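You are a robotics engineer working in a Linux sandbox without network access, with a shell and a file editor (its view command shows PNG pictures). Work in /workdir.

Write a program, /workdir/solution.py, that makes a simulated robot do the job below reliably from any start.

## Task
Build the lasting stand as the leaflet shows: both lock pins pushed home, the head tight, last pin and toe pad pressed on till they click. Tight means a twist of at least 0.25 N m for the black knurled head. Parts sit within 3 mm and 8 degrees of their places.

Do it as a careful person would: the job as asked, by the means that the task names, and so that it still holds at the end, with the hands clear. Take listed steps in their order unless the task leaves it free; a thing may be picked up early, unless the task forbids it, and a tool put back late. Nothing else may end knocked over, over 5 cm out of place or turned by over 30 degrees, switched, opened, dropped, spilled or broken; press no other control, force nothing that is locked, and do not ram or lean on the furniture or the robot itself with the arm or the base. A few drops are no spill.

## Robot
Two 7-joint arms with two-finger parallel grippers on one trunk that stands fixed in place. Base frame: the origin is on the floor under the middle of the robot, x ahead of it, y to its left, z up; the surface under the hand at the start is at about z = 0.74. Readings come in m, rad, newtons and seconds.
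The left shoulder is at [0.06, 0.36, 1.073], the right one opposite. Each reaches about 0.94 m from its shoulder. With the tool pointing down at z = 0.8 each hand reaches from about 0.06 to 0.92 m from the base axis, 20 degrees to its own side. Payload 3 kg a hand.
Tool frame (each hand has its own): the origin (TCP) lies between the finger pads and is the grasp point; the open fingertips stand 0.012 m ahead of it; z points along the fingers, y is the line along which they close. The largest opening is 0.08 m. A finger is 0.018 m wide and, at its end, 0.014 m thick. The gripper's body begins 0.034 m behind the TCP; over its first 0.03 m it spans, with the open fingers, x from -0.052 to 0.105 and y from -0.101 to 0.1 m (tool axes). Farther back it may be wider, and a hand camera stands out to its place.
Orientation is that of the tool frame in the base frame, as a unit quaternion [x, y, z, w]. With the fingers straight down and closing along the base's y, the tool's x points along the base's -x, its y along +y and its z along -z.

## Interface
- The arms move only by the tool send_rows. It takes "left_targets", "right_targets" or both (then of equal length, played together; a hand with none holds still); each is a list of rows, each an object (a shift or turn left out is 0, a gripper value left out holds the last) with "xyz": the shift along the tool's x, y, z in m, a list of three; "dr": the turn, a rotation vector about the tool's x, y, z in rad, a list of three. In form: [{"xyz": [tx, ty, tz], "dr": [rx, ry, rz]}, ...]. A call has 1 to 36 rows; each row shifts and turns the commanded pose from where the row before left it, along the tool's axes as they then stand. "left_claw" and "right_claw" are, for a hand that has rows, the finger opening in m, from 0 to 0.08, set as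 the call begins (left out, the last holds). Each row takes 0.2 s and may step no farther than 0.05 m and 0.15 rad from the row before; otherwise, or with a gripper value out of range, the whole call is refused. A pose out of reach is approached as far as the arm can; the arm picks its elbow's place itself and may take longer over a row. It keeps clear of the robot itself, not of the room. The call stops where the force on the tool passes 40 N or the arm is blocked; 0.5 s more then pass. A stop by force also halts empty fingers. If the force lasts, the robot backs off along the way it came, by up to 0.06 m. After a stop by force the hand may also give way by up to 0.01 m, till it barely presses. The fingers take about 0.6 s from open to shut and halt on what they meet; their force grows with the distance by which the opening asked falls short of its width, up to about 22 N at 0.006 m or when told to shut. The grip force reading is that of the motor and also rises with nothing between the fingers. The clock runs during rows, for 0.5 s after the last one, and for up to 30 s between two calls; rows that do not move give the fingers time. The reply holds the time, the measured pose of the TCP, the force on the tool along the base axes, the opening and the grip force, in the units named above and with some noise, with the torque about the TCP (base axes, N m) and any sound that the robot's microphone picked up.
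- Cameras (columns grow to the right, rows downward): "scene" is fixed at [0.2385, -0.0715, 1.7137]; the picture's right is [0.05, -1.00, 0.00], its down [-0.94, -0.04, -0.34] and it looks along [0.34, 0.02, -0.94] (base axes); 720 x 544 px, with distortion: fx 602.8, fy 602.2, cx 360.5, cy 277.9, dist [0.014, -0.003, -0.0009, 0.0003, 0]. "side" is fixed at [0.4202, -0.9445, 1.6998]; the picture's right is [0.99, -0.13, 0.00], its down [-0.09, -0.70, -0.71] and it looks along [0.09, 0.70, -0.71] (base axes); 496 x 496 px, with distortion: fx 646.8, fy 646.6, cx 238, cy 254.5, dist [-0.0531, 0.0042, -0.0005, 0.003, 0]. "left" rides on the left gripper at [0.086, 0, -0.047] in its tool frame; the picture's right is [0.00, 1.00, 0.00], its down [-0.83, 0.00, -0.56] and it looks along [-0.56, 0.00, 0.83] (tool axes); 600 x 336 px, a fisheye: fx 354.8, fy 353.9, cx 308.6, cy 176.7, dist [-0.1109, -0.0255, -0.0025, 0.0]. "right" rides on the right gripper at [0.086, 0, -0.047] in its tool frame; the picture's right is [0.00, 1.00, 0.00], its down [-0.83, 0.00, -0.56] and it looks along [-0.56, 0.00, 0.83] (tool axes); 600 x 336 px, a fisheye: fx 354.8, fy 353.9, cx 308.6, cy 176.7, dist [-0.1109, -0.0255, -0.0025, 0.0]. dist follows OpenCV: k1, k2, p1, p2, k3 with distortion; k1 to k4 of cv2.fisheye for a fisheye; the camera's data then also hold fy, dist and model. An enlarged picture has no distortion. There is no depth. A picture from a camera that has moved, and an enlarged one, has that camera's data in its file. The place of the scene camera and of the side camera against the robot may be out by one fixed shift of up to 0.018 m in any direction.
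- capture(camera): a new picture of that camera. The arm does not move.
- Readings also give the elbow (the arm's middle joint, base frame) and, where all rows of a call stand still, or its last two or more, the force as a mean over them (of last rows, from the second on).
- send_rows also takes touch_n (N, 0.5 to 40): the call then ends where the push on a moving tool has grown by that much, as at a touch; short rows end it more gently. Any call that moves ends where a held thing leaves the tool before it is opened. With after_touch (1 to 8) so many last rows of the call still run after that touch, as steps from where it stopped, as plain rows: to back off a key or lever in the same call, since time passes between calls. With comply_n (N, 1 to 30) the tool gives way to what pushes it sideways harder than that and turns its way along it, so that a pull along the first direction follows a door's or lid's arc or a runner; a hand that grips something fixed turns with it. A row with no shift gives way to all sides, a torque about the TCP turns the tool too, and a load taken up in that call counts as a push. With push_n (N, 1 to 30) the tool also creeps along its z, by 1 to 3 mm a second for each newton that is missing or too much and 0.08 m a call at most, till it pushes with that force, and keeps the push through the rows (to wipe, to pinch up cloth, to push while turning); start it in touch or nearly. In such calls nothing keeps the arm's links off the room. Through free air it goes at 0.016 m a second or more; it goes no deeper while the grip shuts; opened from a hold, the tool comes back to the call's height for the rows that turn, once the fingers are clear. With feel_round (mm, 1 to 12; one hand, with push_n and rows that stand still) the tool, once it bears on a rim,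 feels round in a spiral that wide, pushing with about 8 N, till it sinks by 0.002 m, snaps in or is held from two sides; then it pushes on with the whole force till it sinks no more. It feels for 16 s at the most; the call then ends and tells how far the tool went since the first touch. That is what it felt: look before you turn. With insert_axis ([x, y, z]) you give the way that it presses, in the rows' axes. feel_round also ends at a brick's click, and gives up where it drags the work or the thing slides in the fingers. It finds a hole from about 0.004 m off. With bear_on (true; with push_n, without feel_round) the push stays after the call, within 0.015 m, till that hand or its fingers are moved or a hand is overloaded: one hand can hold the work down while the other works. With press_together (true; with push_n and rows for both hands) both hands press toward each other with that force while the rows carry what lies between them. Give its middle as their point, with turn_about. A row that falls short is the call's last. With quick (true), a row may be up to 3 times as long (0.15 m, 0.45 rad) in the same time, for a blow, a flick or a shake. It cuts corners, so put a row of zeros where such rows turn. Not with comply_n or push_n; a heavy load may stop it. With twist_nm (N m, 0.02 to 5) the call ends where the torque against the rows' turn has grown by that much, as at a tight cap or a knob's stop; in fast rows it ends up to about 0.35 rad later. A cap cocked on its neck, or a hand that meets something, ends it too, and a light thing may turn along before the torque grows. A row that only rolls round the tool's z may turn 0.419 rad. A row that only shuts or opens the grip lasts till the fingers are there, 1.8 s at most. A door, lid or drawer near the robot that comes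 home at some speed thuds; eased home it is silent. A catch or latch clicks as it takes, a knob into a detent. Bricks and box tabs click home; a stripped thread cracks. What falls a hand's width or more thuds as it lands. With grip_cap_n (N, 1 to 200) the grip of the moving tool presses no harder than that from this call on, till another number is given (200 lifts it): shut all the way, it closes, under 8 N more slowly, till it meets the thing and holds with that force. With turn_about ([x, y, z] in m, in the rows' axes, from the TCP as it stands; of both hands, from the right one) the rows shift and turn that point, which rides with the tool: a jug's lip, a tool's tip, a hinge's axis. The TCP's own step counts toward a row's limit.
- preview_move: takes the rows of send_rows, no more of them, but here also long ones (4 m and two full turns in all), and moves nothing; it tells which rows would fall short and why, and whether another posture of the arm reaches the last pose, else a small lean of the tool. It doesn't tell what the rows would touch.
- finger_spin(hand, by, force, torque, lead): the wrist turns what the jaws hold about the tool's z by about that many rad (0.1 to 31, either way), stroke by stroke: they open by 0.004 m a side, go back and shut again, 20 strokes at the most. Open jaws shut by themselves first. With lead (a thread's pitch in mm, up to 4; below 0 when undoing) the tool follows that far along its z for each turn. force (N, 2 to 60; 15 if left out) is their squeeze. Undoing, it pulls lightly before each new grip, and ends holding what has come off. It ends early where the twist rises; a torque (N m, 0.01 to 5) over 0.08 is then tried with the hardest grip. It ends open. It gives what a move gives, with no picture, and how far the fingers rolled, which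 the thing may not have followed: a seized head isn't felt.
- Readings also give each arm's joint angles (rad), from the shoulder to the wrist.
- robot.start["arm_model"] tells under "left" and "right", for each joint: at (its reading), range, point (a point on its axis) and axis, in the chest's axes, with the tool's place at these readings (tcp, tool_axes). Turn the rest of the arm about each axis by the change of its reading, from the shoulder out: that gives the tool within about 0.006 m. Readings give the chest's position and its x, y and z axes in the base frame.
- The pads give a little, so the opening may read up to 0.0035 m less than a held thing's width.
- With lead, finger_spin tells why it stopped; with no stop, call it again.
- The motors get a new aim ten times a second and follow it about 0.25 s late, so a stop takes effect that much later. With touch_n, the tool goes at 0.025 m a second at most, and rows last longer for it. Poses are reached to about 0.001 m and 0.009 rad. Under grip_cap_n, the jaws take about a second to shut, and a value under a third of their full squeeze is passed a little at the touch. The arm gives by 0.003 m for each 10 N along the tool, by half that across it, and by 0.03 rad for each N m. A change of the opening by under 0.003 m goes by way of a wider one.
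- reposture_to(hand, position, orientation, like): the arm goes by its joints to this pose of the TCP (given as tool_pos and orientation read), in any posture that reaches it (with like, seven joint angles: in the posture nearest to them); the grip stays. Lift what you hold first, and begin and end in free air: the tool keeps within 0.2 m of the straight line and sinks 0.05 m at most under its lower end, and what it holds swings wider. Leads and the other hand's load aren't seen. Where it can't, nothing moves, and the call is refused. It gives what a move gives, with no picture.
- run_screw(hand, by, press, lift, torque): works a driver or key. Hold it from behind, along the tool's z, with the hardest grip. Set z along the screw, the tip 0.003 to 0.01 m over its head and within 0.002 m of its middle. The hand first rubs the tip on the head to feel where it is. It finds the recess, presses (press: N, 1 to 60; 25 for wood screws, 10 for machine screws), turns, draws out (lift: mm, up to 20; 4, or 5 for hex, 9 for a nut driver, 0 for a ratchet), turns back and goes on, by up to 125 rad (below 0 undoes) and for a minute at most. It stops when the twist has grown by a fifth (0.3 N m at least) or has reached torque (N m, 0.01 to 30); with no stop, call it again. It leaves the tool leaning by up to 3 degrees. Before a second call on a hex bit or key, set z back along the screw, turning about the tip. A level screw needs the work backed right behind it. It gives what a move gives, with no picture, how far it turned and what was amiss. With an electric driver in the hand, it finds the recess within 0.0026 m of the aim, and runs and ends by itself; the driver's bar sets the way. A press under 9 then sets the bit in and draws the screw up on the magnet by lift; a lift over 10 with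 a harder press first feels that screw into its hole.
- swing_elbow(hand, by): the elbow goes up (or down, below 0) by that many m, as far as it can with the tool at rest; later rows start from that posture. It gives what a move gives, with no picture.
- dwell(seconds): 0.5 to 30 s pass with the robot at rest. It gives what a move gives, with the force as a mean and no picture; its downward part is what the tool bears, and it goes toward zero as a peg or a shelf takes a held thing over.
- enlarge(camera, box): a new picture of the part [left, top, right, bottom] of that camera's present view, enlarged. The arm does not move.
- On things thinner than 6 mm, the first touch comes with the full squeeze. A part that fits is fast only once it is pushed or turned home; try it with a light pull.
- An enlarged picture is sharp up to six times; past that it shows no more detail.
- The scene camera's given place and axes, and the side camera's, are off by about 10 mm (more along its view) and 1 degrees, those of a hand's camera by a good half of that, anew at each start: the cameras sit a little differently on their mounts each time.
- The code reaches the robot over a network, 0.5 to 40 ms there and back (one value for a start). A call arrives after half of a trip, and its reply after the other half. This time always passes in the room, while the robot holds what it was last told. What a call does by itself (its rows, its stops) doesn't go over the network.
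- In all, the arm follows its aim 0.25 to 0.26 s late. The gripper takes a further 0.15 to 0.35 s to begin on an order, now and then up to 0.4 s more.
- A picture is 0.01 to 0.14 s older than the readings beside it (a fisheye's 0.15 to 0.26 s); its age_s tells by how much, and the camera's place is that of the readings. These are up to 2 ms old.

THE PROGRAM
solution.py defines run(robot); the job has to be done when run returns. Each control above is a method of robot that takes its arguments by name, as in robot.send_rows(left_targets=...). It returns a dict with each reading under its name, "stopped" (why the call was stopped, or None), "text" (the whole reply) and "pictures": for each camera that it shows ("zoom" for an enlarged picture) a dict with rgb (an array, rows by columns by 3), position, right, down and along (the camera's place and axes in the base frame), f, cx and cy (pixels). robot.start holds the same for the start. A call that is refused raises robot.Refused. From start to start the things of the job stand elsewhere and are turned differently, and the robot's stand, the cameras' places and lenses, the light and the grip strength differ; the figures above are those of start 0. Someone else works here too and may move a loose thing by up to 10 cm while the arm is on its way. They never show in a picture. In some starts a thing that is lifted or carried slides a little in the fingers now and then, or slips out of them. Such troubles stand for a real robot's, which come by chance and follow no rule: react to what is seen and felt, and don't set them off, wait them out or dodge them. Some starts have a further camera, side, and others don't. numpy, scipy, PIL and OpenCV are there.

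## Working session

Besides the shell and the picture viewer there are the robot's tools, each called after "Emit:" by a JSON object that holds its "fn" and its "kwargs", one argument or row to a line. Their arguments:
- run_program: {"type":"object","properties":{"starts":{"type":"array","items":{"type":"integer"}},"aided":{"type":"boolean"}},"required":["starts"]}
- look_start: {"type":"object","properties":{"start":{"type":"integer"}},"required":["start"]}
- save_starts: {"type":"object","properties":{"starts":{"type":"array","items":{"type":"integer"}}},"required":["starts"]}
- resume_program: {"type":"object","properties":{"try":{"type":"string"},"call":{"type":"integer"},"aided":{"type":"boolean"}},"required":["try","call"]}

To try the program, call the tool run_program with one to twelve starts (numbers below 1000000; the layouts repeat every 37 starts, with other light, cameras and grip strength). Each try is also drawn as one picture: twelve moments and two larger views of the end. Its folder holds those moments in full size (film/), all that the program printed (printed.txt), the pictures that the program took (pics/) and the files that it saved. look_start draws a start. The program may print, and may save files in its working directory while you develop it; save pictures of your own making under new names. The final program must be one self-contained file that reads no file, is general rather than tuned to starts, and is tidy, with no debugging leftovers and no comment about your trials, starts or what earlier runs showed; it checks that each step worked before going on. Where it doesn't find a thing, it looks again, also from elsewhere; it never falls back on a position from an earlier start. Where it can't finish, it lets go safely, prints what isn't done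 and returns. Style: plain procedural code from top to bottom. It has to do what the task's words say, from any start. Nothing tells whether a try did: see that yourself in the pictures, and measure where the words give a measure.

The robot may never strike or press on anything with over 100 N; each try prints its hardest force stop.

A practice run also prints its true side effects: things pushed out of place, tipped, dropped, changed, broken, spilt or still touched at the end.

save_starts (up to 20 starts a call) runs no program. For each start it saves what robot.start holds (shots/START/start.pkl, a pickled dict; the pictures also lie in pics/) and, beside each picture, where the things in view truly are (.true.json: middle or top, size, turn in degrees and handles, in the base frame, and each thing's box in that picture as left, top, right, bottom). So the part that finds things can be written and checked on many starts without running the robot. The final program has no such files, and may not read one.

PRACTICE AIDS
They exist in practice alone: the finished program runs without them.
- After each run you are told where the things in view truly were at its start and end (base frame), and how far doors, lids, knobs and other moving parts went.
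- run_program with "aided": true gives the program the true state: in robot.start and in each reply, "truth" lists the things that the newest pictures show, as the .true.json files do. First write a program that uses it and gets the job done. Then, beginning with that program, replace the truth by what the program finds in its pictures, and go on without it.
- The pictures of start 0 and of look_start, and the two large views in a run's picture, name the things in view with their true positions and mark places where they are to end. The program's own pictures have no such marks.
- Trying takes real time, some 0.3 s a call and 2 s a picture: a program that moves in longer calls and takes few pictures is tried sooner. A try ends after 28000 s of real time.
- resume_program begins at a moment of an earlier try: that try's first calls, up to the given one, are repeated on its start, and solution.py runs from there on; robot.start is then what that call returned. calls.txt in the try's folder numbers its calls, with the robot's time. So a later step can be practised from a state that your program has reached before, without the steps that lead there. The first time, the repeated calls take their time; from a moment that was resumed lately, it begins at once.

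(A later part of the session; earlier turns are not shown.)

```bash
cd /workdir && ls dev dev/src runs && cat dev/mk.sh && cat dev/src/a_shapes.py dev/src/b_arms.py
```

```text
dev:
E0.pkl
ba.py
ba2.py
base0.py
cal0.pkl
cal1.pkl
capture.py
debug.py
e0.py
f1.py
f2.py
f3.py
g
geo0.pkl
hand0.pkl
held0.pkl
last.sh
mk.sh
mont.py
off.py
poses.pkl
poses0.pkl
poses1.pkl
shapefit.py
src
t1.py
t2.py
t3.py
t4.py
t5.py
t6.py
t7.py
t8.py
t9.py
truth.py
x1.py

dev/src:
a_shapes.py
b_arms.py
c_seeing.py
d_finding.py
e_planning.py
f_handling.py
g_job.py

runs:
003_start6
004_start0
005_start0
006_start0
007_start0
008_start0
008_start37
009_start1
009_start3
009_start38
009_start74
010_start74
011_start74
012_start74
013_start74
014_start74
015_start74
016_start74
017_start74
018_start74
019_start34
019_start35
020_start10
020_start12
020_start18
020_start22
020_start26
020_start27
020_start30
020_start31
020_start5
020_start6
020_start7
020_start9
021_start111
021_start112
022_start111
023_start111
#!/bin/bash
cd /workdir/dev
if [ "$1" = final ]; then cat src/*.py > ../solution.py; else cat src/*.py debug.py > ../solution.py; fi
if [ -n "$1" ] && [ "$1" != final ]; then sed -i "s#^RESUME=None#RESUME='/workdir/runs/$1'#" ../solution.py; fi
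python3 -m py_compile ../solution.py; python3 -m pyflakes ../solution.py 2>/dev/null | head; rm -rf ../__pycache__
"""Builds the lasting stand as its leaflet shows.

Every thing is described by convex solids. Their edges, fitted to the pictures, tell where it is, and
the same solids keep the hands clear of it. One hand works while the other watches from the side.
Lengths are in millimetres, and poses are 4 x 4 matrices in the base frame.
"""
from types import SimpleNamespace as Record

import cv2
import numpy as np
from numpy.linalg import inv, norm
from scipy.spatial import ConvexHull, cKDTree
from scipy.spatial.transform import Rotation, Slerp

X, Y, Z = np.eye(3)
HANDS = ("left", "right")
TABLE = 740.0
BOARD = TABLE + 14
WORK_PLACE = np.array([650, 50, BOARD])
RACK_HOLES = {"post": (65, -245, 0), "last pin": (65, -345, 11)}


# ---------------------------------------------------------------- poses

def unit(v):
    return v / np.maximum(norm(v, axis=-1, keepdims=True), 1e-12)


def pose(place=(0, 0, 0), turn=np.eye(3)):
    place, turn = np.asarray(place, float), np.asarray(turn, float)
    result = np.zeros(np.broadcast_shapes(place.shape[:-1], turn.shape[:-2]) + (4, 4))
    result[..., :3, :3], result[..., :3, 3], result[..., 3, 3] = turn, place, 1
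    return result


def turned(rotation_vector):
    return pose(turn=Rotation.from_rotvec(rotation_vector).as_matrix())


def about(axis, degrees):
    return turned(np.multiply.outer(np.radians(degrees), axis))


def all_round(count):
    return about(Z, np.arange(count) * 360 / count)


def swing(a, b):
    """The shortest turn that takes direction a to direction b."""
    axis = np.cross(a, b) + 1e-9 * Y
    return turned(unit(axis) * np.arctan2(norm(axis, axis=-1), np.sum(a * b, axis=-1))[..., None])


def moved(by, points):
    if np.ndim(points) == 1:
        return by[..., :3, :3] @ points + by[..., :3, 3]
    return points @ np.swapaxes(by[..., :3, :3], -1, -2) + by[..., None, :3, 3]


def twist_of(change):
    return np.r_[change[:3, 3], Rotation.from_matrix(change[:3, :3]).as_rotvec()]


def angle_between(a, b):
    return np.degrees(np.arccos(np.clip(np.sum(a * b, axis=-1), -1, 1)))


def turn_between(a, b):
    return np.degrees(np.arccos(np.clip((np.sum(a[..., :3, :3] * b[..., :3, :3], axis=(-1, -2)) - 1) / 2, -1, 1)))


def lattice(reach, step):
    """Points round the origin, out to reach along each axis."""
    axes = [np.arange(-(r // step), r // step + 1) * float(step) for r in reach]
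    return np.stack(np.meshgrid(*axes, indexing="ij"), -1).reshape(-1, 3)


DOWN = about(Y, 180)


# ---------------------------------------------------------------- shapes

def circle(radius, z, at=(0, 0), sides=36):
    angles = (np.arange(sides) + 0.5) * 2 * np.pi / sides
    return np.c_[at[0] + radius * np.cos(angles), at[1] + radius * np.sin(angles), np.full(sides, z)]


def oblong(width, length, z, at=(0, 0), corner=0):
    points = []
    for quarter, (sx, sy) in enumerate([(1, 1), (-1, 1), (-1, -1), (1, -1)]):
        for angle in (quarter + np.linspace(0, 1, 7 if corner else 1)) * np.pi / 2:
            points.append([at[0] + sx * (width / 2 - corner) + corner * np.cos(angle),
                           at[1] + sy * (length / 2 - corner) + corner * np.sin(angle), z])
    return np.array(points)


def square(width, z, at=(0, 0)):
    return oblong(width, width, z, at)


def lathed(*profile, at=(0, 0), sides=36):
    return np.vstack([circle(radius, z, at, sides) for radius, z in profile])


def squared(*profile):
    return np.vstack([square(width, z) for width, z in profile])


def slab(width, length, low, high, at=(0, 0), corner=0):
    return np.vstack([oblong(width, length, z, at, corner) for z in (low, high)])


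def cross_hole(radius, x, y, z):
    return circle(radius, x, (y, z))[:, [2, 0, 1]], np.sign(x) * X


def outside(points, planes):
    """How far points lie outside a convex solid (below 0: inside)."""
    return (points @ planes[:, :3].T + planes[:, 3]).max(-1)


def edge_samples(hulls, rims, step):
    """Rows of point, direction, the two faces' normals, sharpness, length and number of the solid."""
    edges = [(a, b, normal, normal, True, -1) for rim, normal in rims for a, b in zip(rim, np.roll(rim, 1, 0))]
    for number, hull in enumerate(hulls):
        normals = hull.equations[:, :3]
        for i, (face, neighbours) in enumerate(zip(hull.points[hull.simplices], hull.neighbors)):
            edges += [(face[k - 1], face[k - 2], normals[i], normals[j], normals[i] @ normals[j] < 0.85, number)
                      for k, j in enumerate(neighbours) if j > i and normals[i] @ normals[j] < 0.9999]
    rows = []
    for a, b, first, second, sharp, number in edges:
        length = norm(b - a)
        count = int(np.ceil(length / step))
        rest = np.r_[(b - a) / length, first, second, sharp, length / count, number]
        rows.append(np.c_[a + np.outer((np.arange(count) + 0.5) / count, b - a), np.tile(rest, (count, 1))])
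    return np.vstack(rows)


def skin_samples(hulls, step):
    """Rows of point, normal and number of the solid, spread over the faces."""
    rows = []
    for number, hull in enumerate(hulls):
        for face, plane in zip(hull.points[hull.simplices], hull.equations):
            count = int(np.ceil(norm(face - np.roll(face, 1, 0), axis=1).max() / step))
            i, j = np.triu_indices(count + 1)
            rows.append(np.c_[np.c_[i, j - i, count - j] @ face / count, np.tile([*plane[:3], number], (len(i), 1))])
    rows = np.vstack(rows)
    middles = np.array([hull.points.mean(0) for hull in hulls])
    rows = rows[np.argsort(-norm(rows[:, :3] - middles[rows[:, -1].astype(int)], axis=1), kind="stable")]
    return rows[np.unique(np.c_[np.round(rows[:, :3] / step), rows[:, -1]], axis=0, return_index=True)[1]]


def make_shape(solids, rims=(), edge_step=1.5, skin_step=4.0, folds=1):
    """A shape from convex solids (each a cloud of points) and the rims of its holes.
    It looks and fits the same in so many folds about its z axis."""
    hulls = [ConvexHull(solid) for solid in solids]
    planes = [np.unique(hull.equations.round(5), axis=0) for hull in hulls]
    edges, skin = edge_samples(hulls, rims, edge_step), skin_samples(hulls, skin_step)
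    for number, faces in enumerate(planes):
        edges = edges[np.isin(edges[:, -1], (number, -1)) | (outside(edges[:, :3], faces) > 0.01)]
        skin = skin[(skin[:, -1] == number) | (outside(skin[:, :3], faces) > 0.01)]
    corners = np.vstack(solids)
    middle = (corners.min(0) + corners.max(0)) / 2
    return Record(points=edges[:, :3], along=edges[:, 3:6], faces=(edges[:, 6:9], edges[:, 9:12]),
                  sharp=edges[:, 12] > 0, length=edges[:, 13], rim=edges[:, -1] < 0, skin=skin[:, :3],
                  normals=skin[:, 3:6], solids=solids, planes=planes, middle=middle,
                  radius=norm(corners - middle, axis=1).max(), folds=folds)


def lock_pin_shape(radius, length):
    knob = lathed((10.9, 0), (11.9, 1), (11.9, 22.5), (10.4, 24), sides=8)
    return make_shape([knob, lathed((radius, 1), (radius, 2.6 - length), (radius - 1.6, -length))], folds=8)


def kit_shapes():
    """The things on the table. Each part goes into its place along its own -z."""
    plate = np.vstack([lathed((62, 0), (62, 11.5)), lathed((30, 0), (30, 11.5), at=(0, -120))])
    sheet = np.array([[x, y, z] for x, z in ((-96, 0), (55, 267), (56, 265), (-93, 0)) for y in (-210, 210)], float)
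    return {
        "board": make_shape(
            [slab(300, 720, -14, 0, (-20, -45)), slab(50, 170, -1, 20, (65, -300), 6),
             slab(70, 70, -1, 25, (45, 165), 6)], [(square(24, 25, (45, 165)), Z)], 5, 20),
        "label": make_shape([slab(17, 151, -1, 0, (115.5, -45))], [], 6, 25),
        "tray": make_shape([slab(316, 267, 0, 14)], [], 6, 25),
        "leaflet": make_shape([sheet], [], 6, 25),
        "foot": make_shape(
            [squared((46, 22), (46, 62)), plate],
            [(square(22.8, 62), Z), cross_hole(4.5, -23, 0, 46), (circle(50.4, 12), Z)], 2, 8),
        "column": make_shape(
            [squared((19, 0), (22, 1.5), (22, 41)), lathed((17, 40), (17, 80)),
             squared((18, 79), (18, 119), (12, 122)), lathed((5, 121), (5, 136), (4, 138))],
            [cross_hole(4.5, -11, 0, 24), cross_hole(4.5, 11, 0, 24)], folds=2),
        "red pin": lock_pin_shape(4, 33),
        "holder": make_shape(
            [lathed((20, 0), (20, 10)), slab(24, 40, 0, 10, (0, 30)), lathed((28, 0), (28, 22), at=(0, 66))],
            [(square(18.8, 10), Z), (circle(25, 22, (0, 66)), Z), (square(18.8, 0), -Z)]),
        "ring": make_shape([lathed((19.3, 0), (20, 0.7), (20, 11.3), (19.3, 12))],
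                           [(circle(13.6, 12), Z), (circle(13.6, 0), -Z)], folds=12),
        "arm": make_shape(
            [lathed((21, 0), (21, 22)), slab(22, 140, 0, 22, (0, -75)), slab(34, 34, 0, 42, (0, -150))],
            [(square(18.7, 22), Z), (square(18.7, 0), -Z), (square(14.8, 42, (0, -150)), Z),
             cross_hole(3.5, -17, -150, 28)]),
        "head": make_shape(
            [lathed((18.8, 0), (18.8, 17)), lathed((18, 16), (18, 31), (17, 32))],
            [(circle(4.8, 32), Z), (circle(5.5, 0), -Z), (circle(18, 21), Z), (circle(18, 22), -Z)], folds=12),
        "last pin": make_shape([lathed((3, 0), (4, 1), (4, 10)), lathed((10, 9), (10, 21)),
                                lathed((5, 20), (5, 48), (3, 54))], skin_step=3, folds=12),
        "post": make_shape([squared((11, 0), (14, 1.2), (14, 93.8), (11, 95))],
                           [cross_hole(3.5, -7, 0, 22), cross_hole(3.5, 7, 0, 22)], folds=2),
        "white pin": lock_pin_shape(3, 23),
        "pad": make_shape([np.vstack([slab(30, 56, 0, 17, corner=6), oblong(28, 54, 18, corner=5)])],
                          [(square(14.6, 0), -Z)], folds=2),
    }


def gripper_shapes():
    """The gripper's body in the tool frame, and the finger on its +y side with the pad at y = 0."""
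    palm = np.vstack([oblong(40, 204, -34), slab(56, 204, -105, -60)])
    stalk = np.vstack([oblong(16, 16, -100, (28, 0)), oblong(16, 16, -84, (28, 0)), slab(16, 16, -82, -64, (85, 0))])
    body = [palm, slab(24, 32, -80, -44, (-40, 0)), stalk, slab(35, 34, -80, -48, (93, 0)),
            lathed((45, -105), (45, -293), sides=12), slab(50, 180, -150, -108)]
    finger = [slab(18, 14, -4, 12, (0, 7)), np.vstack([oblong(18, 10, -4, (0, 9)), slab(21, 16, -34, -24, (0, 18))])]
    return make_shape(body, [], 20, 18), make_shape(finger, [], 5, 7)


# ---------------------------------------------------------------- readings and arm geometry

def command(job, control, **arguments):
    reply = getattr(job.robot, control)(**arguments)
    job.reading.update(reply)
    job.overviews.clear()
    return reply


def tool_pose(job, hand):
    return pose(1000 * np.array(job.reading[hand + "_tool_pos"]),
                Rotation.from_quat(job.reading[hand + "_orientation"]).as_matrix())


def opening(job, hand):
    return 1000 * job.reading[hand + "_opening"]


def joints_now(job, hand):
    return np.array([job.reading[hand + "_joint angles"]], float)


def read_arm(start, hand):
    model = start["arm_model"][hand]
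    chest = pose(1000 * np.array(start["chest position"]), np.transpose(start["chest axes"]))
    return Record(at=np.array(model["at"]), limits=np.array(model["range"]),
                  points=moved(chest, 1000 * np.array(model["point"])),
                  axes=unit(np.array(model["axis"]) @ chest[:3, :3].T),
                  tool=chest @ pose(1000 * np.array(model["tcp"]), np.transpose(model["tool_axes"])))


def forward(arm, joints):
    """For rows of joint angles: the tool's poses, a point of each joint's axis, and the axes."""
    turn, shift = np.tile(np.eye(3), (len(joints), 1, 1)), 0
    points, axes = [], []
    for point, axis, angle in zip(arm.points, arm.axes, (joints - arm.at).T[:, :, None, None]):
        points.append(turn @ point + shift)
        axes.append(turn @ axis)
        cross = np.cross(np.eye(3), axis)
        turn = turn @ (np.eye(3) + np.sin(angle) * cross + (1 - np.cos(angle)) * (cross @ cross))
        shift = points[-1] - turn @ point
    return pose(shift, turn) @ arm.tool, np.stack(points, 1), np.stack(axes, 1)


def bearing(arm, tools):
    return np.arctan2(tools[..., 1, 3] - arm.points[0, 1], tools[..., 0, 3] - arm.points[0, 0])


def solve_arm(arm, goals):
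    """Elbow-up joint angles for tool poses, and how strained each posture is (inf: out of reach)."""
    joints = np.tile([0, 0.3, 0, 1.9, 0, 1.0, 0], (len(goals), 1))
    joints[:, 0] = bearing(arm, goals) * arm.axes[0, 2]
    freedom = np.array([1, 1, 0.3, 1, 1, 1])
    for _ in range(12):
        tools, points, axes = forward(arm, joints)
        pointing = tools[:, :3, 2]
        error = np.c_[(goals - tools)[:, :3, 3] / 300, goals[:, :3, 2] - pointing]
        slopes = np.concatenate([np.cross(axes, tools[:, None, :3, 3] - points) / 300,
                                 np.cross(axes, pointing[:, None])], 2)[:, :6] * freedom[:, None]
        step = np.linalg.solve(slopes @ slopes.transpose(0, 2, 1) + 1e-3 * np.eye(6), slopes @ error[..., None])
        step = step[..., 0] * freedom
        joints[:, :6] += step / np.maximum(1, np.abs(step).max(1, keepdims=True) / 0.5)
    tools, _, axes = forward(arm, joints)
    roll = np.arctan2(np.sum(np.cross(tools[:, :3, 0], goals[:, :3, 0]) * axes[:, 6], 1),
                      np.sum(tools[:, :3, 0] * goals[:, :3, 0], 1))
    joints[:, 6] = (roll - arm.limits[6].mean() + np.pi) % (2 * np.pi) - np.pi + arm.limits[6].mean()
    room = np.minimum(joints - arm.limits[:, 0], arm.limits[:, 1] - joints).min(1)
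    elbow, forearm_roll, wrist = joints[:, 3], np.abs(joints[:, 4]), joints[:, 5]
    strain = (4 * np.maximum(0.5 - room, 0) + 4 * np.maximum(1.1 - elbow, 0)
              + 3 * np.maximum(0.3 - wrist, 0) + np.maximum(forearm_roll - 1, 0))
    reached = norm((goals - tools)[:, :3, 3], axis=1) + 100 * norm((goals - tools)[:, :3, 2], axis=1) < 2
    return joints, np.where(reached & (room > 0.12) & (elbow > 0.64), strain, np.inf)


def arm_balls(arm, joints):
    """Centres of balls, 75 mm in radius, that cover an arm from the shoulder to the flange."""
    tools, points, _ = forward(arm, joints)
    chain = [points[:, 0], points[:, 3], points[:, 4], moved(tools, -230 * Z), moved(tools, -150 * Z)]
    links = [np.linspace(a, b, count, axis=1) for a, b, count in zip(chain, chain[1:], (4, 6, 1, 2))]
    return np.concatenate(links, 1)


# ---------------------------------------------------------------- moving

def send(job, hand, poses, rests=0, claw=None, **options):
    """One call that takes the tool from the first of these poses through the others."""
    steps = [twist_of(inv(a) @ b) for a, b in zip(poses, poses[1:])]
    rows = [{"xyz": (step[:3] / 1000).tolist(), "dr": step[3:].tolist()} for step in steps]
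    if claw is not None:
        options[hand + "_claw"] = float(np.clip(claw, 0, 80)) / 1000
    return command(job, "send_rows", **{hand + "_targets": rows + [{}] * rests}, **options)


def paced(path, pace):
    """Runs of poses along a path, at most pace apart; each run is one call that eases in and out."""
    path = np.array(path)
    spans = np.maximum(norm(np.diff(path[:, :3, 3], axis=0), axis=1) / pace,
                       turn_between(path[:-1], path[1:]) / min(8, pace))
    marks = np.r_[0, np.cumsum(spans + 1e-6)]
    turns = Slerp(marks, Rotation.from_matrix(path[:, :3, :3]))
    ends = np.linspace(0, marks[-1], int(marks[-1] // 31) + 2)
    for begin, end in zip(ends, ends[1:]):
        count = int(np.ceil(end - begin + min(2, 2 * (end - begin))))
        speeds = np.minimum(np.minimum(np.arange(count) + 1, count - np.arange(count)), 3)
        stops = np.minimum(begin + (end - begin) * np.r_[0, np.cumsum(speeds)] / speeds.sum(), marks[-1])
        yield pose(np.transpose([np.interp(stops, marks, path[:, k, 3]) for k in range(3)]), turns(stops).as_matrix())


def glide(job, hand, path, pace=25, **options):
    """Moves from where the tool is along a path, as far as nothing stops it."""
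    for poses in paced([tool_pose(job, hand), *path], pace):
        reply = send(job, hand, poses, **options)
        options.pop("claw", None)
        if reply["stopped"]:
            break
    return reply


def set_claw(job, hand, width):
    return send(job, hand, [], rests=1, claw=width)


def sweep(job, hand, goal):
    """Poses on the straight way to a goal, rolling the way round that the wrist's range allows."""
    arm, ends = job.arms[hand], np.array([tool_pose(job, hand), goal])
    upright = inv(swing(-Z, ends[:, :3, 2])) @ ends @ DOWN
    first, last = np.arctan2(upright[:, 1, 0], upright[:, 0, 0])
    wrist_turn = solve_arm(arm, ends[1:])[0][0, 6] - joints_now(job, hand)[0, 6]
    expected = np.diff(bearing(arm, ends))[0] - wrist_turn * (arm.axes[6] @ arm.tool[:3, 2])
    last += 2 * np.pi * np.round((first + expected - last) / (2 * np.pi))
    between = np.linspace(*ends, 50)
    return (pose(between[:, :3, 3]) @ swing(-Z, unit(between[:, :3, 2]))
            @ about(Z, np.degrees(np.linspace(first, last, 50))) @ DOWN)


def watch_pose(job, hand):
    """Where a hand waits: beside the board, with its camera on the stand."""
    board = job.things["board"]
    stand = WORK_PLACE if board.pose is None else board.pose[:3, 3]
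    place = np.array([440, stand[1] + 500 * np.sign(job.arms[hand].points[0, 1]), BOARD + 300])
    heading = np.degrees(np.arctan2(*(stand - place)[1::-1]))
    return pose(place) @ about(Z, heading) @ about(Y, -32) @ DOWN


def calibration_poses(job, hand):
    """Poses well above the parts from which a hand's camera sees the foot from three sides."""
    socket, shoulder = job.things["foot"].pose[:3, 3], job.arms[hand].points[0]
    heading = np.degrees(bearing(job.arms[hand], pose(socket)))
    for side in np.array([-80, 0, 80]) * np.sign(shoulder[1]):
        tool = pose(socket) @ about(Z, heading + side) @ pose((-70, 0, 215)) @ DOWN
        out = (tool[:3, 3] - shoulder) * (1, 1, 0)
        yield pose(-unit(out) * max(norm(out) - 750, 0)) @ tool
```

```bash
cd /workdir && cat dev/src/c_seeing.py dev/src/d_finding.py
```

```text
# ---------------------------------------------------------------- pictures

HAND_CAMERA = pose((85.8, 0, -47.4), np.transpose([[0, 1, 0], [-0.8268, 0, -0.5625], [-0.5625, 0, 0.8268]]))
CAMERAS = ("scene", *HANDS)


def camera_pose(picture):
    axes = np.c_[picture["right"], picture["down"], picture["along"]]
    return pose(1000 * np.array(picture["position"]), Rotation.from_matrix(axes).as_matrix())


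def eye_of(view):
    return view.carrier @ view.mount.pose @ view.pose


def to_pixels(view, points):
    """Pixels of points that are given in the camera's frame."""
    return points[..., :2] / np.maximum(points[..., 2:], 1) * view.f + view.centre


def picture_box(lens, eye, point, radius):
    """The box in a camera's whole picture round a ball, or None if it is out of sight."""
    points = moved(inv(eye), point + radius * unit(lattice((1, 1, 1), 1)))
    angle = np.minimum(np.arctan2(norm(points[:, :2], axis=1), points[:, 2]), 1.2)
    if lens.get("model") == "fisheye":
        spread = angle * (1 + lens["dist"][0] * angle ** 2 + lens["dist"][1] * angle ** 4)
    else:
        spread = np.tan(angle)
    pixels = unit(points[:, :2]) * spread[:, None] * lens["f"] + (lens["cx"], lens["cy"])
    pixels = np.clip(pixels, 0, lens["rgb"].shape[1::-1]).astype(int)
    return [*pixels.min(0).tolist(), *pixels.max(0).tolist()] if np.ptp(pixels, axis=0).min() >= 20 else None


def find_edges(rgb):
    """Edge points of a picture to a fraction of a pixel, and their normals."""
    image = cv2.GaussianBlur(np.log(rgb.astype(np.float32) + 25), (0, 0), 1)
    across, down = cv2.Scharr(image, -1, 1, 0, scale=1 / 32), cv2.Scharr(image, -1, 0, 1, scale=1 / 32)
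    products = [cv2.transform(p, np.full((1, 3), 1 / 3)) for p in (across * across, across * down, down * down)]
    strength = np.sqrt(products[0] + products[2])
    aa, ad, dd = (cv2.GaussianBlur(p, (0, 0), 1) for p in products)
    angle = np.arctan2(2 * ad, aa - dd) / 2
    normal = np.dstack([np.cos(angle), np.sin(angle)])
    pixels = np.dstack(np.indices(strength.shape, np.float32)[::-1])
    far_a, near_a, near_b, far_b = (cv2.remap(strength, pixels + k * normal, None, cv2.INTER_LINEAR, borderValue=1)
                                    for k in (-3, -1, 1, 3))
    peak = (strength > near_a) & (strength >= near_b) & (strength - np.minimum(far_a, far_b) > 0.012)
    offset = (near_a - near_b)[peak] / (near_a + near_b - 2 * strength - 1e-9)[peak] / 2
    return pixels[peak] + np.clip(offset, -1, 1)[:, None] * normal[peak], normal[peak]


def edge_keys(pixels, normals, weight):
    """Coordinates in which edge points are near when both their places and their directions are."""
    return np.c_[pixels, weight * (normals[:, 0] ** 2 - normals[:, 1] ** 2), weight * 2 * normals.prod(1)]


def with_edges(view, edges, normals):
    return Record(**{**vars(view), "edges": edges, "normals": normals, "tree": cKDTree(edge_keys(edges, normals, 6))})


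def resampled(view, grain):
    """The view with pixels that are at least grain wide at the point looked at, and its edges."""
    scale = min(1.0, view.grain / grain)
    view = Record(**vars(view))
    view.rgb = cv2.resize(view.rgb, None, fx=scale, fy=scale, interpolation=cv2.INTER_AREA)
    view.f, view.centre, view.grain = view.f * scale, (view.centre + 0.5) * scale - 0.5, view.grain / scale
    return with_edges(view, *find_edges(view.rgb))


def gripper_pieces(job, hand):
    tool, out = tool_pose(job, hand), pose(Y * opening(job, hand) / 2)
    return [Record(shape=job.body, pose=tool), Record(shape=job.finger, pose=tool @ out),
            Record(shape=job.finger, pose=tool @ about(Z, 180) @ out)]


def look(job, cameras, point, radius):
    """Enlarged views of a ball from those of the cameras that have it in sight."""
    views = []
    balls = np.vstack([arm_balls(job.arms[hand], joints_now(job, hand))[0] for hand in HANDS])
    for camera in cameras:
        carrier = tool_pose(job, camera) if camera in HANDS else pose()
        eye = carrier @ job.mounts[camera].pose
        box = picture_box(job.robot.start["pictures"][camera], eye, point, radius)
        behind_arm = camera not in HANDS and norm(np.cross(balls - point, unit(eye[:3, 3] - point)), axis=1).min() < 60
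        if box is None or behind_arm:
            continue
        picture = job.robot.enlarge(camera=camera, box=box)["pictures"]["zoom"]
        view = Record(camera=camera, carrier=carrier, mount=job.mounts[camera], pose=pose(), rgb=picture["rgb"],
                      f=picture["f"], centre=np.array([picture["cx"], picture["cy"]]) - 0.5,
                      point=point, grain=max(moved(inv(eye), point)[2], 50) / picture["f"],
                      grippers=[piece for hand in HANDS for piece in gripper_pieces(job, hand)[hand == camera:]])
        views.append(resampled(view, 0.25))
    return [view for view in views if len(view.edges)]


# ---------------------------------------------------------------- fitting shapes to edges

def hidden(points, eye, shape):
    """Which points a shape hides from the eye; all in the shape's frame."""
    result = np.zeros(len(points), bool)
    for planes in shape.planes:
        start, end = points @ planes[:, :3].T + planes[:, 3] + 0.1, planes[:, :3] @ eye + planes[:, 3] + 0.1
        crossing = start / (start - end + 1e-12)
        result |= np.where(start > end, crossing, 0).max(1, initial=0) < np.where(start > end, 1, crossing).min(1, initial=1)
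    return result


def outline(shape, eye):
    """The numbers of the edge points that are drawn as edges for an eye, if nothing hides them."""
    first, second = (np.einsum("ij,ij->i", eye - shape.points, normals) > 0 for normals in shape.faces)
    return np.flatnonzero((first != second) | (first & shape.sharp))


def in_sight(view, points, blockers):
    eye = eye_of(view)
    pixels = to_pixels(view, moved(inv(eye), points))
    seen = np.all((pixels > 3) & (pixels < np.array(view.rgb.shape[1::-1]) - 4), 1)
    rays = unit(points - eye[:3, 3])
    for blocker in view.grippers + blockers:
        toward = moved(blocker.pose, blocker.shape.middle) - eye[:3, 3]
        near = seen & (toward @ toward - (rays @ toward) ** 2 < blocker.shape.radius ** 2)
        if near.any():
            back = inv(blocker.pose)
            seen[near] = ~hidden(moved(back, points[near]), moved(back, eye[:3, 3]), blocker.shape)
    return seen


def known_things(job):
    return [thing for thing in job.things.values() if thing.pose is not None]


def visible_edges(job, view, thing):
    numbers = outline(thing.shape, (inv(thing.pose) @ eye_of(view))[:3, 3])
    return numbers[in_sight(view, moved(thing.pose, thing.shape.points[numbers]), known_things(job))]


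def match_edges(view, thing, numbers):
    """For edge points of a thing: their places, the direction across each, how far along that direction
    the picture's nearest like edge lies, how unlike it is in all, and the length that each stands for."""
    eye = eye_of(view)
    relative = inv(eye) @ thing.pose
    points = moved(relative, thing.shape.points[numbers])
    pixels = to_pixels(view, points)
    across = np.cross(unit(points), thing.shape.along[numbers] @ relative[:3, :3].T)
    normals = unit(across[:, :2])
    distance, nearest = view.tree.query(edge_keys(pixels, normals, 6))
    size = points[:, 2] / view.f * norm(unit(across)[:, :2], axis=1)
    miss = np.sum((view.edges[nearest] - pixels) * normals, 1) * size
    return (moved(eye, points), unit(across) @ eye[:3, :3].T, miss,
            np.maximum(np.abs(miss), (distance - 2) * size), thing.shape.length[numbers] * norm(across, axis=1))


def unknown(owner, shift, degrees, pivot=np.eye(4), prior=None):
    """A pose to be fitted, with how far it may lie from its prior, along and about the pivot's axes."""
    return Record(owner=owner, pivot=pivot, prior=owner.pose if prior is None else prior,
                  spread=np.r_[np.broadcast_to(shift, 3), np.radians(np.broadcast_to(degrees, 3))])


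def wobble(view):
    return unknown(view, *((0.15, 0.06) if view.camera in HANDS else (0.3, 0.02)), prior=pose())


def adjust(job, views, things, unknowns, widths=(2.5, 1.5, 1, 0.7, 0.5, 0.4)):
    """Fits the unknown poses (of things, views and camera mounts) so that the things' edges fall on the
    pictures' edges. Edges count as long as they are within about the width of each round."""
    for round_number, width in enumerate(np.repeat(widths, 2)):
        if round_number % 6 == 0:
            pairs = [(view, thing, visible_edges(job, view, thing)) for view in views for thing in things]
        firmness = np.concatenate([u.spread for u in unknowns]) ** -2
        matrix = np.diag(firmness)
        pull = -firmness * np.concatenate([twist_of(inv(u.prior @ u.pivot) @ u.owner.pose @ u.pivot) for u in unknowns])
        for view, thing, numbers in pairs:
            points, across, miss, unlike, length = match_edges(view, thing, numbers)
            weight = length / (1 + (unlike / max(width, view.grain)) ** 2) ** 2 / (0.3 + view.grain ** 2)
            slopes = np.zeros((len(points), len(pull)))
            chain = (thing, thing.pose, 1), (view, eye_of(view), -1), (view.mount, view.carrier @ view.mount.pose, -1)
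            for k, u in enumerate(unknowns):
                for owner, frame, sign in chain:
                    if owner is u.owner:
                        frame = frame @ u.pivot
                        way = sign * across @ frame[:3, :3]
                        slopes[:, 6 * k:6 * k + 6] = np.c_[way, np.cross(moved(inv(frame), points), way)]
            matrix += slopes.T * weight @ slopes
            pull += slopes.T * weight @ miss
        for u, step in zip(unknowns, np.linalg.solve(matrix, pull).reshape(-1, 6)):
            u.owner.pose = u.owner.pose @ u.pivot @ pose(step[:3]) @ turned(step[3:]) @ inv(u.pivot)


def edge_support(job, views, thing):
    """For each view, the length of the thing's edges that it shows and the length that it should show."""
    rows = []
    for view in views:
        *_, unlike, length = match_edges(view, thing, visible_edges(job, view, thing))
        rows.append((length @ np.exp(-(unlike / max(0.9, 1.5 * view.grain)) ** 2), length.sum()))
    return np.reshape(rows, (-1, 2)).T


# ---------------------------------------------------------------- finding things

EDGE_DIRECTIONS = 8
MARGIN = 80
SIDES = np.array([Z, -Z, X, -X, Y, -Y])
SLANTS = unit(np.array([way for way in lattice((1, 1, 1), 1) if way @ way > 1]))

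# The usual value and the spread of log(red / green), log(blue / green) and log(brightness).
STEEL = (0.06, -0.11, 4.7), (0.14, 0.15, 0.7)
BLACK = (0.03, -0.06, 3.9), (0.17, 0.17, 0.55)
YELLOW = (0.23, -0.95, 4.4), (0.2, 0.45, 0.8)
WHITE = (0.05, -0.08, 5.2), (0.1, 0.13, 0.5)
COLOURS = {"foot": ((-0.38, -0.23, 4.5), (0.17, 0.15, 0.6)), "red pin": ((0.95, -0.22, 4.4), (0.45, 0.25, 0.8)),
           "arm": ((-0.3, 0.4, 4.45), (0.25, 0.2, 0.8)), "tray": ((0.35, -0.4, 4.6), (0.25, 0.25, 0.7)),
           "column": STEEL, "last pin": STEEL, "post": STEEL, "head": BLACK, "pad": BLACK, "holder": YELLOW,
           "ring": YELLOW, "white pin": WHITE, "leaflet": WHITE}


def colour_likeness(view, thing):
    mixing = np.array([[1, -1, 0], [0, -1, 1], [1 / 3, 1 / 3, 1 / 3]])
    tones = cv2.transform(np.log(cv2.GaussianBlur(view.rgb.astype(np.float32), (0, 0), 1) + 10), mixing)
    usual, spread = np.float32(COLOURS[thing.name])
    return 1 / (1 + np.sum(((tones - usual) / spread) ** 2, -1) ** 2)


def sketch(view, thing):
    """Gives a coarse view maps of how well each pixel suits an edge of each direction, and the thing's colour."""
    directions = np.arctan2(*view.normals.T[::-1]) / np.pi * EDGE_DIRECTIONS
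    maps = []
    for k in range(EDGE_DIRECTIONS):
        chosen = np.abs((directions - k + EDGE_DIRECTIONS / 2) % EDGE_DIRECTIONS - EDGE_DIRECTIONS / 2) < 1
        blank = np.ones(view.rgb.shape[:2], np.uint8)
        blank[tuple(np.round(view.edges[chosen]).astype(int).T[::-1])] = 0
        near = 1 / (1 + (np.minimum(cv2.distanceTransform(blank, cv2.DIST_L2, 3), 99) / 2) ** 2)
        maps.append(near - 0.8 * cv2.GaussianBlur(near, (0, 0), 8))
    view.maps = np.pad([*maps, 0.5 * colour_likeness(view, thing)], ((0, 0), (MARGIN, MARGIN), (MARGIN, MARGIN)))
    return view


def template(view, shape, at):
    """Where in a sketch's maps the edges and the faces of a shape at this pose fall."""
    relative = inv(eye_of(view)) @ at
    eye = inv(relative)[:3, 3]
    numbers = outline(shape, eye)
    run = np.cumsum(shape.length[numbers])
    numbers = numbers[np.searchsorted(run, run[-1] * (np.arange(64) + 0.5) / 64)]
    numbers = numbers[~hidden(shape.points[numbers], eye, shape)]
    facing = shape.skin[np.sum((eye - shape.skin) * shape.normals, 1) > 0]
    points = moved(relative, np.vstack([shape.points[numbers], facing[::len(facing) // 24 + 1]]))
    across = np.cross(points[:len(numbers)], shape.along[numbers] @ relative[:3, :3].T)
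    layers = np.full(len(points), EDGE_DIRECTIONS)
    layers[:len(numbers)] = np.round(np.arctan2(across[:, 1], across[:, 0]) / np.pi * EDGE_DIRECTIONS) % EDGE_DIRECTIONS
    columns, rows = np.clip(np.round(to_pixels(view, points)), -40, np.array(view.rgb.shape[1::-1]) + 39).astype(int).T + MARGIN
    return np.ravel_multi_index((layers, rows, columns), view.maps.shape)


def scan(sketches, shape, poses, shifts):
    """Each pose with the shift that suits the sketches best, and its score; the best come first."""
    scores = np.zeros((len(poses), len(shifts)))
    for view in sketches:
        back = inv(eye_of(view))
        for score, at in zip(scores, poses):
            middle = moved(at, shape.middle)
            steps = np.round(to_pixels(view, moved(back, middle + shifts)) - to_pixels(view, moved(back, middle)))
            steps = (steps @ (1, view.maps.shape[2])).astype(int)
            score += view.maps.take(template(view, shape, at)[:, None] + steps, mode="clip").mean(0) / len(sketches)
    order = np.argsort(-scores.max(1))
    return (pose(shifts[scores.argmax(1)]) @ poses)[order], scores.max(1)[order]


def resting_poses(shape, sides, count=None, highest=40):
    """A shape lying at the origin with each of these sides up on which it could rest, turned all round."""
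    turns = (all_round(count or int(8 + shape.radius / 3))[:, None] @ swing(sides, Z)).reshape(-1, 4, 4)
    poses = distinct(shape, turns @ pose(-shape.middle), len(turns), degrees=3)
    heights = -moved(poses, shape.skin)[..., 2].min(1)
    return (pose(np.outer(heights, Z)) @ poses)[(heights < highest) | (poses[:, 2, 2] > 0.99)]


def levelled(shape, at):
    """The pose of a round shape rolled about its axis till its x axis is level."""
    return at @ about(Z, -np.degrees(np.arctan2(at[2, 0], at[2, 1]))) if shape.folds > 8 else at


def jostled(shape, poses, degrees, count):
    """The poses, and each of them turned a little about its middle in several ways."""
    turns = turned(np.radians(degrees) * np.random.default_rng(0).normal(size=(len(poses) * count, 3)))
    turns[::count] = pose()
    return np.repeat(poses, count, 0) @ pose(shape.middle) @ turns @ pose(-shape.middle)


def distinct(shape, poses, count, distance=8, degrees=20):
    """The first few poses that differ from each other."""
    kept = []
    while len(poses) and len(kept) < count:
        kept.append(poses[0])
        apart = norm(moved(poses, shape.middle) - moved(poses[0], shape.middle), axis=1)
        turn = angle_between(poses[:, :3, 2], poses[0, :3, 2]) if shape.folds > 8 else turn_between(poses, poses[0])
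        poses = poses[(apart > distance) | (turn > degrees)]
    return np.array(kept)


def free(thing, shift=10, degrees=20):
    return unknown(thing, shift, degrees, pose(thing.shape.middle))


def level(thing, shift=30, degrees=10):
    return unknown(thing, (shift, shift, 0.3), (0.01, 0.01, degrees))


def middle_of(thing):
    return moved(thing.pose, thing.shape.middle)


def share_shown(job, views, thing):
    shown, due = edge_support(job, views, thing).sum(1)
    return shown / (due + 20)


def refit(job, views, thing):
    """Follows a thing that may have shifted a little, if enough of it shows."""
    before = thing.pose
    adjust(job, views, [thing], [level(thing) if thing.name == "foot" else free(thing, 2, 2)], (3, 2, 1, 0.7, 0.5))
    share = share_shown(job, views, thing)
    if share < 0.3:
        thing.pose = before
    return share


def best_fit(job, views, thing, poses, widths=(3, 2, 1.5, 1, 0.7, 0.5), shift=10):
    """Fits a thing from each of these poses, keeps the best fit and tells the share of its edges that show."""
    fits = []
    for thing.pose in poses:
        adjust(job, views, [thing], [free(thing, shift)], widths)
        shown, due = edge_support(job, views, thing).sum(1)
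        fits.append((shown - due / 2, shown / (due + 20), thing.pose))
    _, share, thing.pose = max(fits, key=lambda fit: fit[0])
    return share


def tell_ends_apart(job, views, thing):
    """Picks among the poses of a part that differ only in where its holes and grooves are."""
    turns = np.array([pose(), about(Z, 90), about(X, 180), about(Z, 90) @ about(X, 180)])
    poses = thing.pose @ pose(thing.shape.middle) @ turns @ pose(-thing.shape.middle)
    return best_fit(job, views, thing, poses, (1, 0.7, 0.5))


def inspect(job, views, thing, poses, reach):
    """Finds a part within reach of one of these poses, and tells the share of its edges that show."""
    shape = thing.shape
    sketches = [sketch(resampled(view, 1.5), thing) for view in views]
    poses, _ = scan(sketches, shape, poses, lattice(reach, 4))
    for degrees, count in ((12, 8), (6, 6)):
        poses = jostled(shape, distinct(shape, poses, count), degrees * min(1, 50 / shape.radius), 12)
        poses, _ = scan(sketches, shape, poses, lattice((6, 6, 6), 2))
    return best_fit(job, views, thing, distinct(shape, poses, 5))


def inspect_place(job, views, thing, place):
    """Finds how a part lies on the table near a place."""
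    fits = []
    for sides in (SIDES, SLANTS):
        inspect(job, views, thing, pose((*place[:2], BOARD)) @ resting_poses(thing.shape, sides), (24, 24, 16))
        fits.append((tell_ends_apart(job, views, thing), thing.pose))
        if not 0.25 < fits[0][0] < 0.66:
            break
    return max(fits, key=lambda fit: fit[0])


def unexplained(job, view, thing):
    """The view without the edges that belong to the other things, or are too long to belong to this one."""
    drawn, covered = np.zeros((2, *view.rgb.shape[:2]), np.uint8)
    pixels = tuple(np.int32(view.edges.round()).T[::-1])
    drawn[pixels] = 1
    longest = (2 * thing.shape.radius + 30) / view.grain
    lines = cv2.HoughLinesP(cv2.dilate(drawn, np.ones((2, 2))), 1, 0.005, 50, minLineLength=longest, maxLineGap=2)
    if lines is not None:
        cv2.polylines(covered, lines.reshape(-1, 2, 2), False, 1)
    for other in known_things(job) + view.grippers:
        relative = inv(eye_of(view)) @ other.pose
        if other is job.things["board"]:
            numbers = visible_edges(job, view, other)
            ends = other.shape.points[numbers, None] + other.shape.along[numbers, None] * [[-3], [3]]
            cv2.polylines(covered, np.int32(to_pixels(view, moved(relative, ends)).round()), False, 1, 3)
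        elif other is not thing:
            for solid in other.shape.solids:
                cv2.fillConvexPoly(covered, cv2.convexHull(np.int32(to_pixels(view, moved(relative, solid)))), 1)
    kept = cv2.dilate(covered, np.ones((3, 3)))[pixels] == 0
    return with_edges(view, view.edges[kept], view.normals[kept])


def table_tiles(job):
    return moved(job.things["board"].pose, np.array([(0, y, 0) for y in (-370, -75, 220)]))


def overview(job):
    if not job.overviews:
        for place in table_tiles(job):
            job.overviews += [resampled(view, 1.5) for view in look(job, CAMERAS, place, 260)]
    return job.overviews


def likely_poses(job, thing):
    """The poses in which wide views of the table suggest a part; the likeliest come first."""
    cells = moved(job.things["board"].pose, lattice((240, 480, 0), 48) + (30, -150, 0))
    favour = np.ones(len(cells))
    if thing.pose is not None:
        favour += np.exp(-(norm((cells - middle_of(thing))[:, :2], axis=1) / 160) ** 2) / 2
    sketches = [sketch(unexplained(job, view, thing), thing) for view in overview(job)]
    clues = [{} for _ in cells]
    for view in sketches:
        interest = cv2.blur(np.maximum(view.maps[:-1].max(0), 0) ** 2 * view.maps[-1], (45, 45))
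        for k in np.flatnonzero(in_sight(view, cells + 20 * Z, []) & (np.abs(cells - view.point)[:, 1] < 330)):
            if view.camera not in clues[k] or norm(cells[k] - view.point) < norm(cells[k] - clues[k][view.camera][1].point):
                column, row = to_pixels(view, moved(inv(eye_of(view)), cells[k] + 20 * Z)).astype(int) + MARGIN
                clues[k][view.camera] = interest[row, column], view
    worth = np.array([sum(np.sqrt(abs(value)) for value, _ in clue.values()) / (len(clue) + 0.5) for clue in clues])
    worth *= favour
    poses, found = resting_poses(thing.shape, SIDES), []
    for k in np.argsort(-worth)[:min(40, np.sum(worth > 0.3 * worth.max()))]:
        views = [clues[k][camera][1] for camera in CAMERAS if camera in clues[k]]
        tried, _ = scan(views[:1], thing.shape, pose(cells[k]) @ poses, lattice((24, 24, 0), 3))
        tried, scores = scan(views, thing.shape, distinct(thing.shape, tried, 12, 6, 100), lattice((9, 9, 15), 3))
        found.append((scores[0] * favour[k] ** 0.5 * len(views) / (len(views) + 0.5), tried[0]))
    return distinct(thing.shape, np.array([at for _, at in sorted(found, key=lambda entry: -entry[0])]), 6, 30, 360)


def sightings(job, thing):
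    """Fits of a loose part: first where it was last seen, then all over the table with each camera."""
    if thing.pose is not None:
        place = middle_of(thing)
        views = look(job, CAMERAS, place, thing.shape.radius + 35)
        yield best_fit(job, views, thing, [thing.pose]), thing.pose
        if place[2] < BOARD + 80:
            yield inspect_place(job, views, thing, place)
    for guess in likely_poses(job, thing):
        place = moved(guess, thing.shape.middle)
        yield inspect_place(job, look(job, CAMERAS, place, thing.shape.radius + 35), thing, place)


def locate(job, thing):
    """Finds a loose part with the hands where they are. Its pose is None if it was not found."""
    others = [other for other in known_things(job) if other is not thing]
    best = 0.47, None
    for share, at in sightings(job, thing):
        if share > best[0] and all(norm(moved(at, thing.shape.middle) - middle_of(other)) > 12 for other in others):
            best = share, at
        if best[0] > 0.6:
            break
    thing.pose = best[1]
    if thing.pose is None:
        return False
    if thing.name == "ring" and thing.pose[2, 2] < 0:
        thing.pose = thing.pose @ pose(2 * thing.shape.middle) @ about(X, 180)
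    thing.pose = levelled(thing.shape, thing.pose)
    return True


def find_fixture(job, cameras, thing, place, reach):
    """Finds a thing that stands level near a place and faces the robot; tells the share of its edges that show."""
    views = [resampled(view, 2.5) for view in look(job, cameras, place, thing.shape.radius + reach)]
    sketches = [sketch(unexplained(job, view, thing), thing) for view in views]
    poses = pose(place + lattice((reach, reach, 0), 60))[:, None] @ about(Z, np.arange(-24, 25, 3))
    thing.pose = scan(sketches, thing.shape, poses.reshape(-1, 4, 4), lattice((30, 30, 0), 5))[0][0]
    adjust(job, views, [thing], [level(thing)], (6, 4, 3))
    return share_shown(job, views, thing)
```

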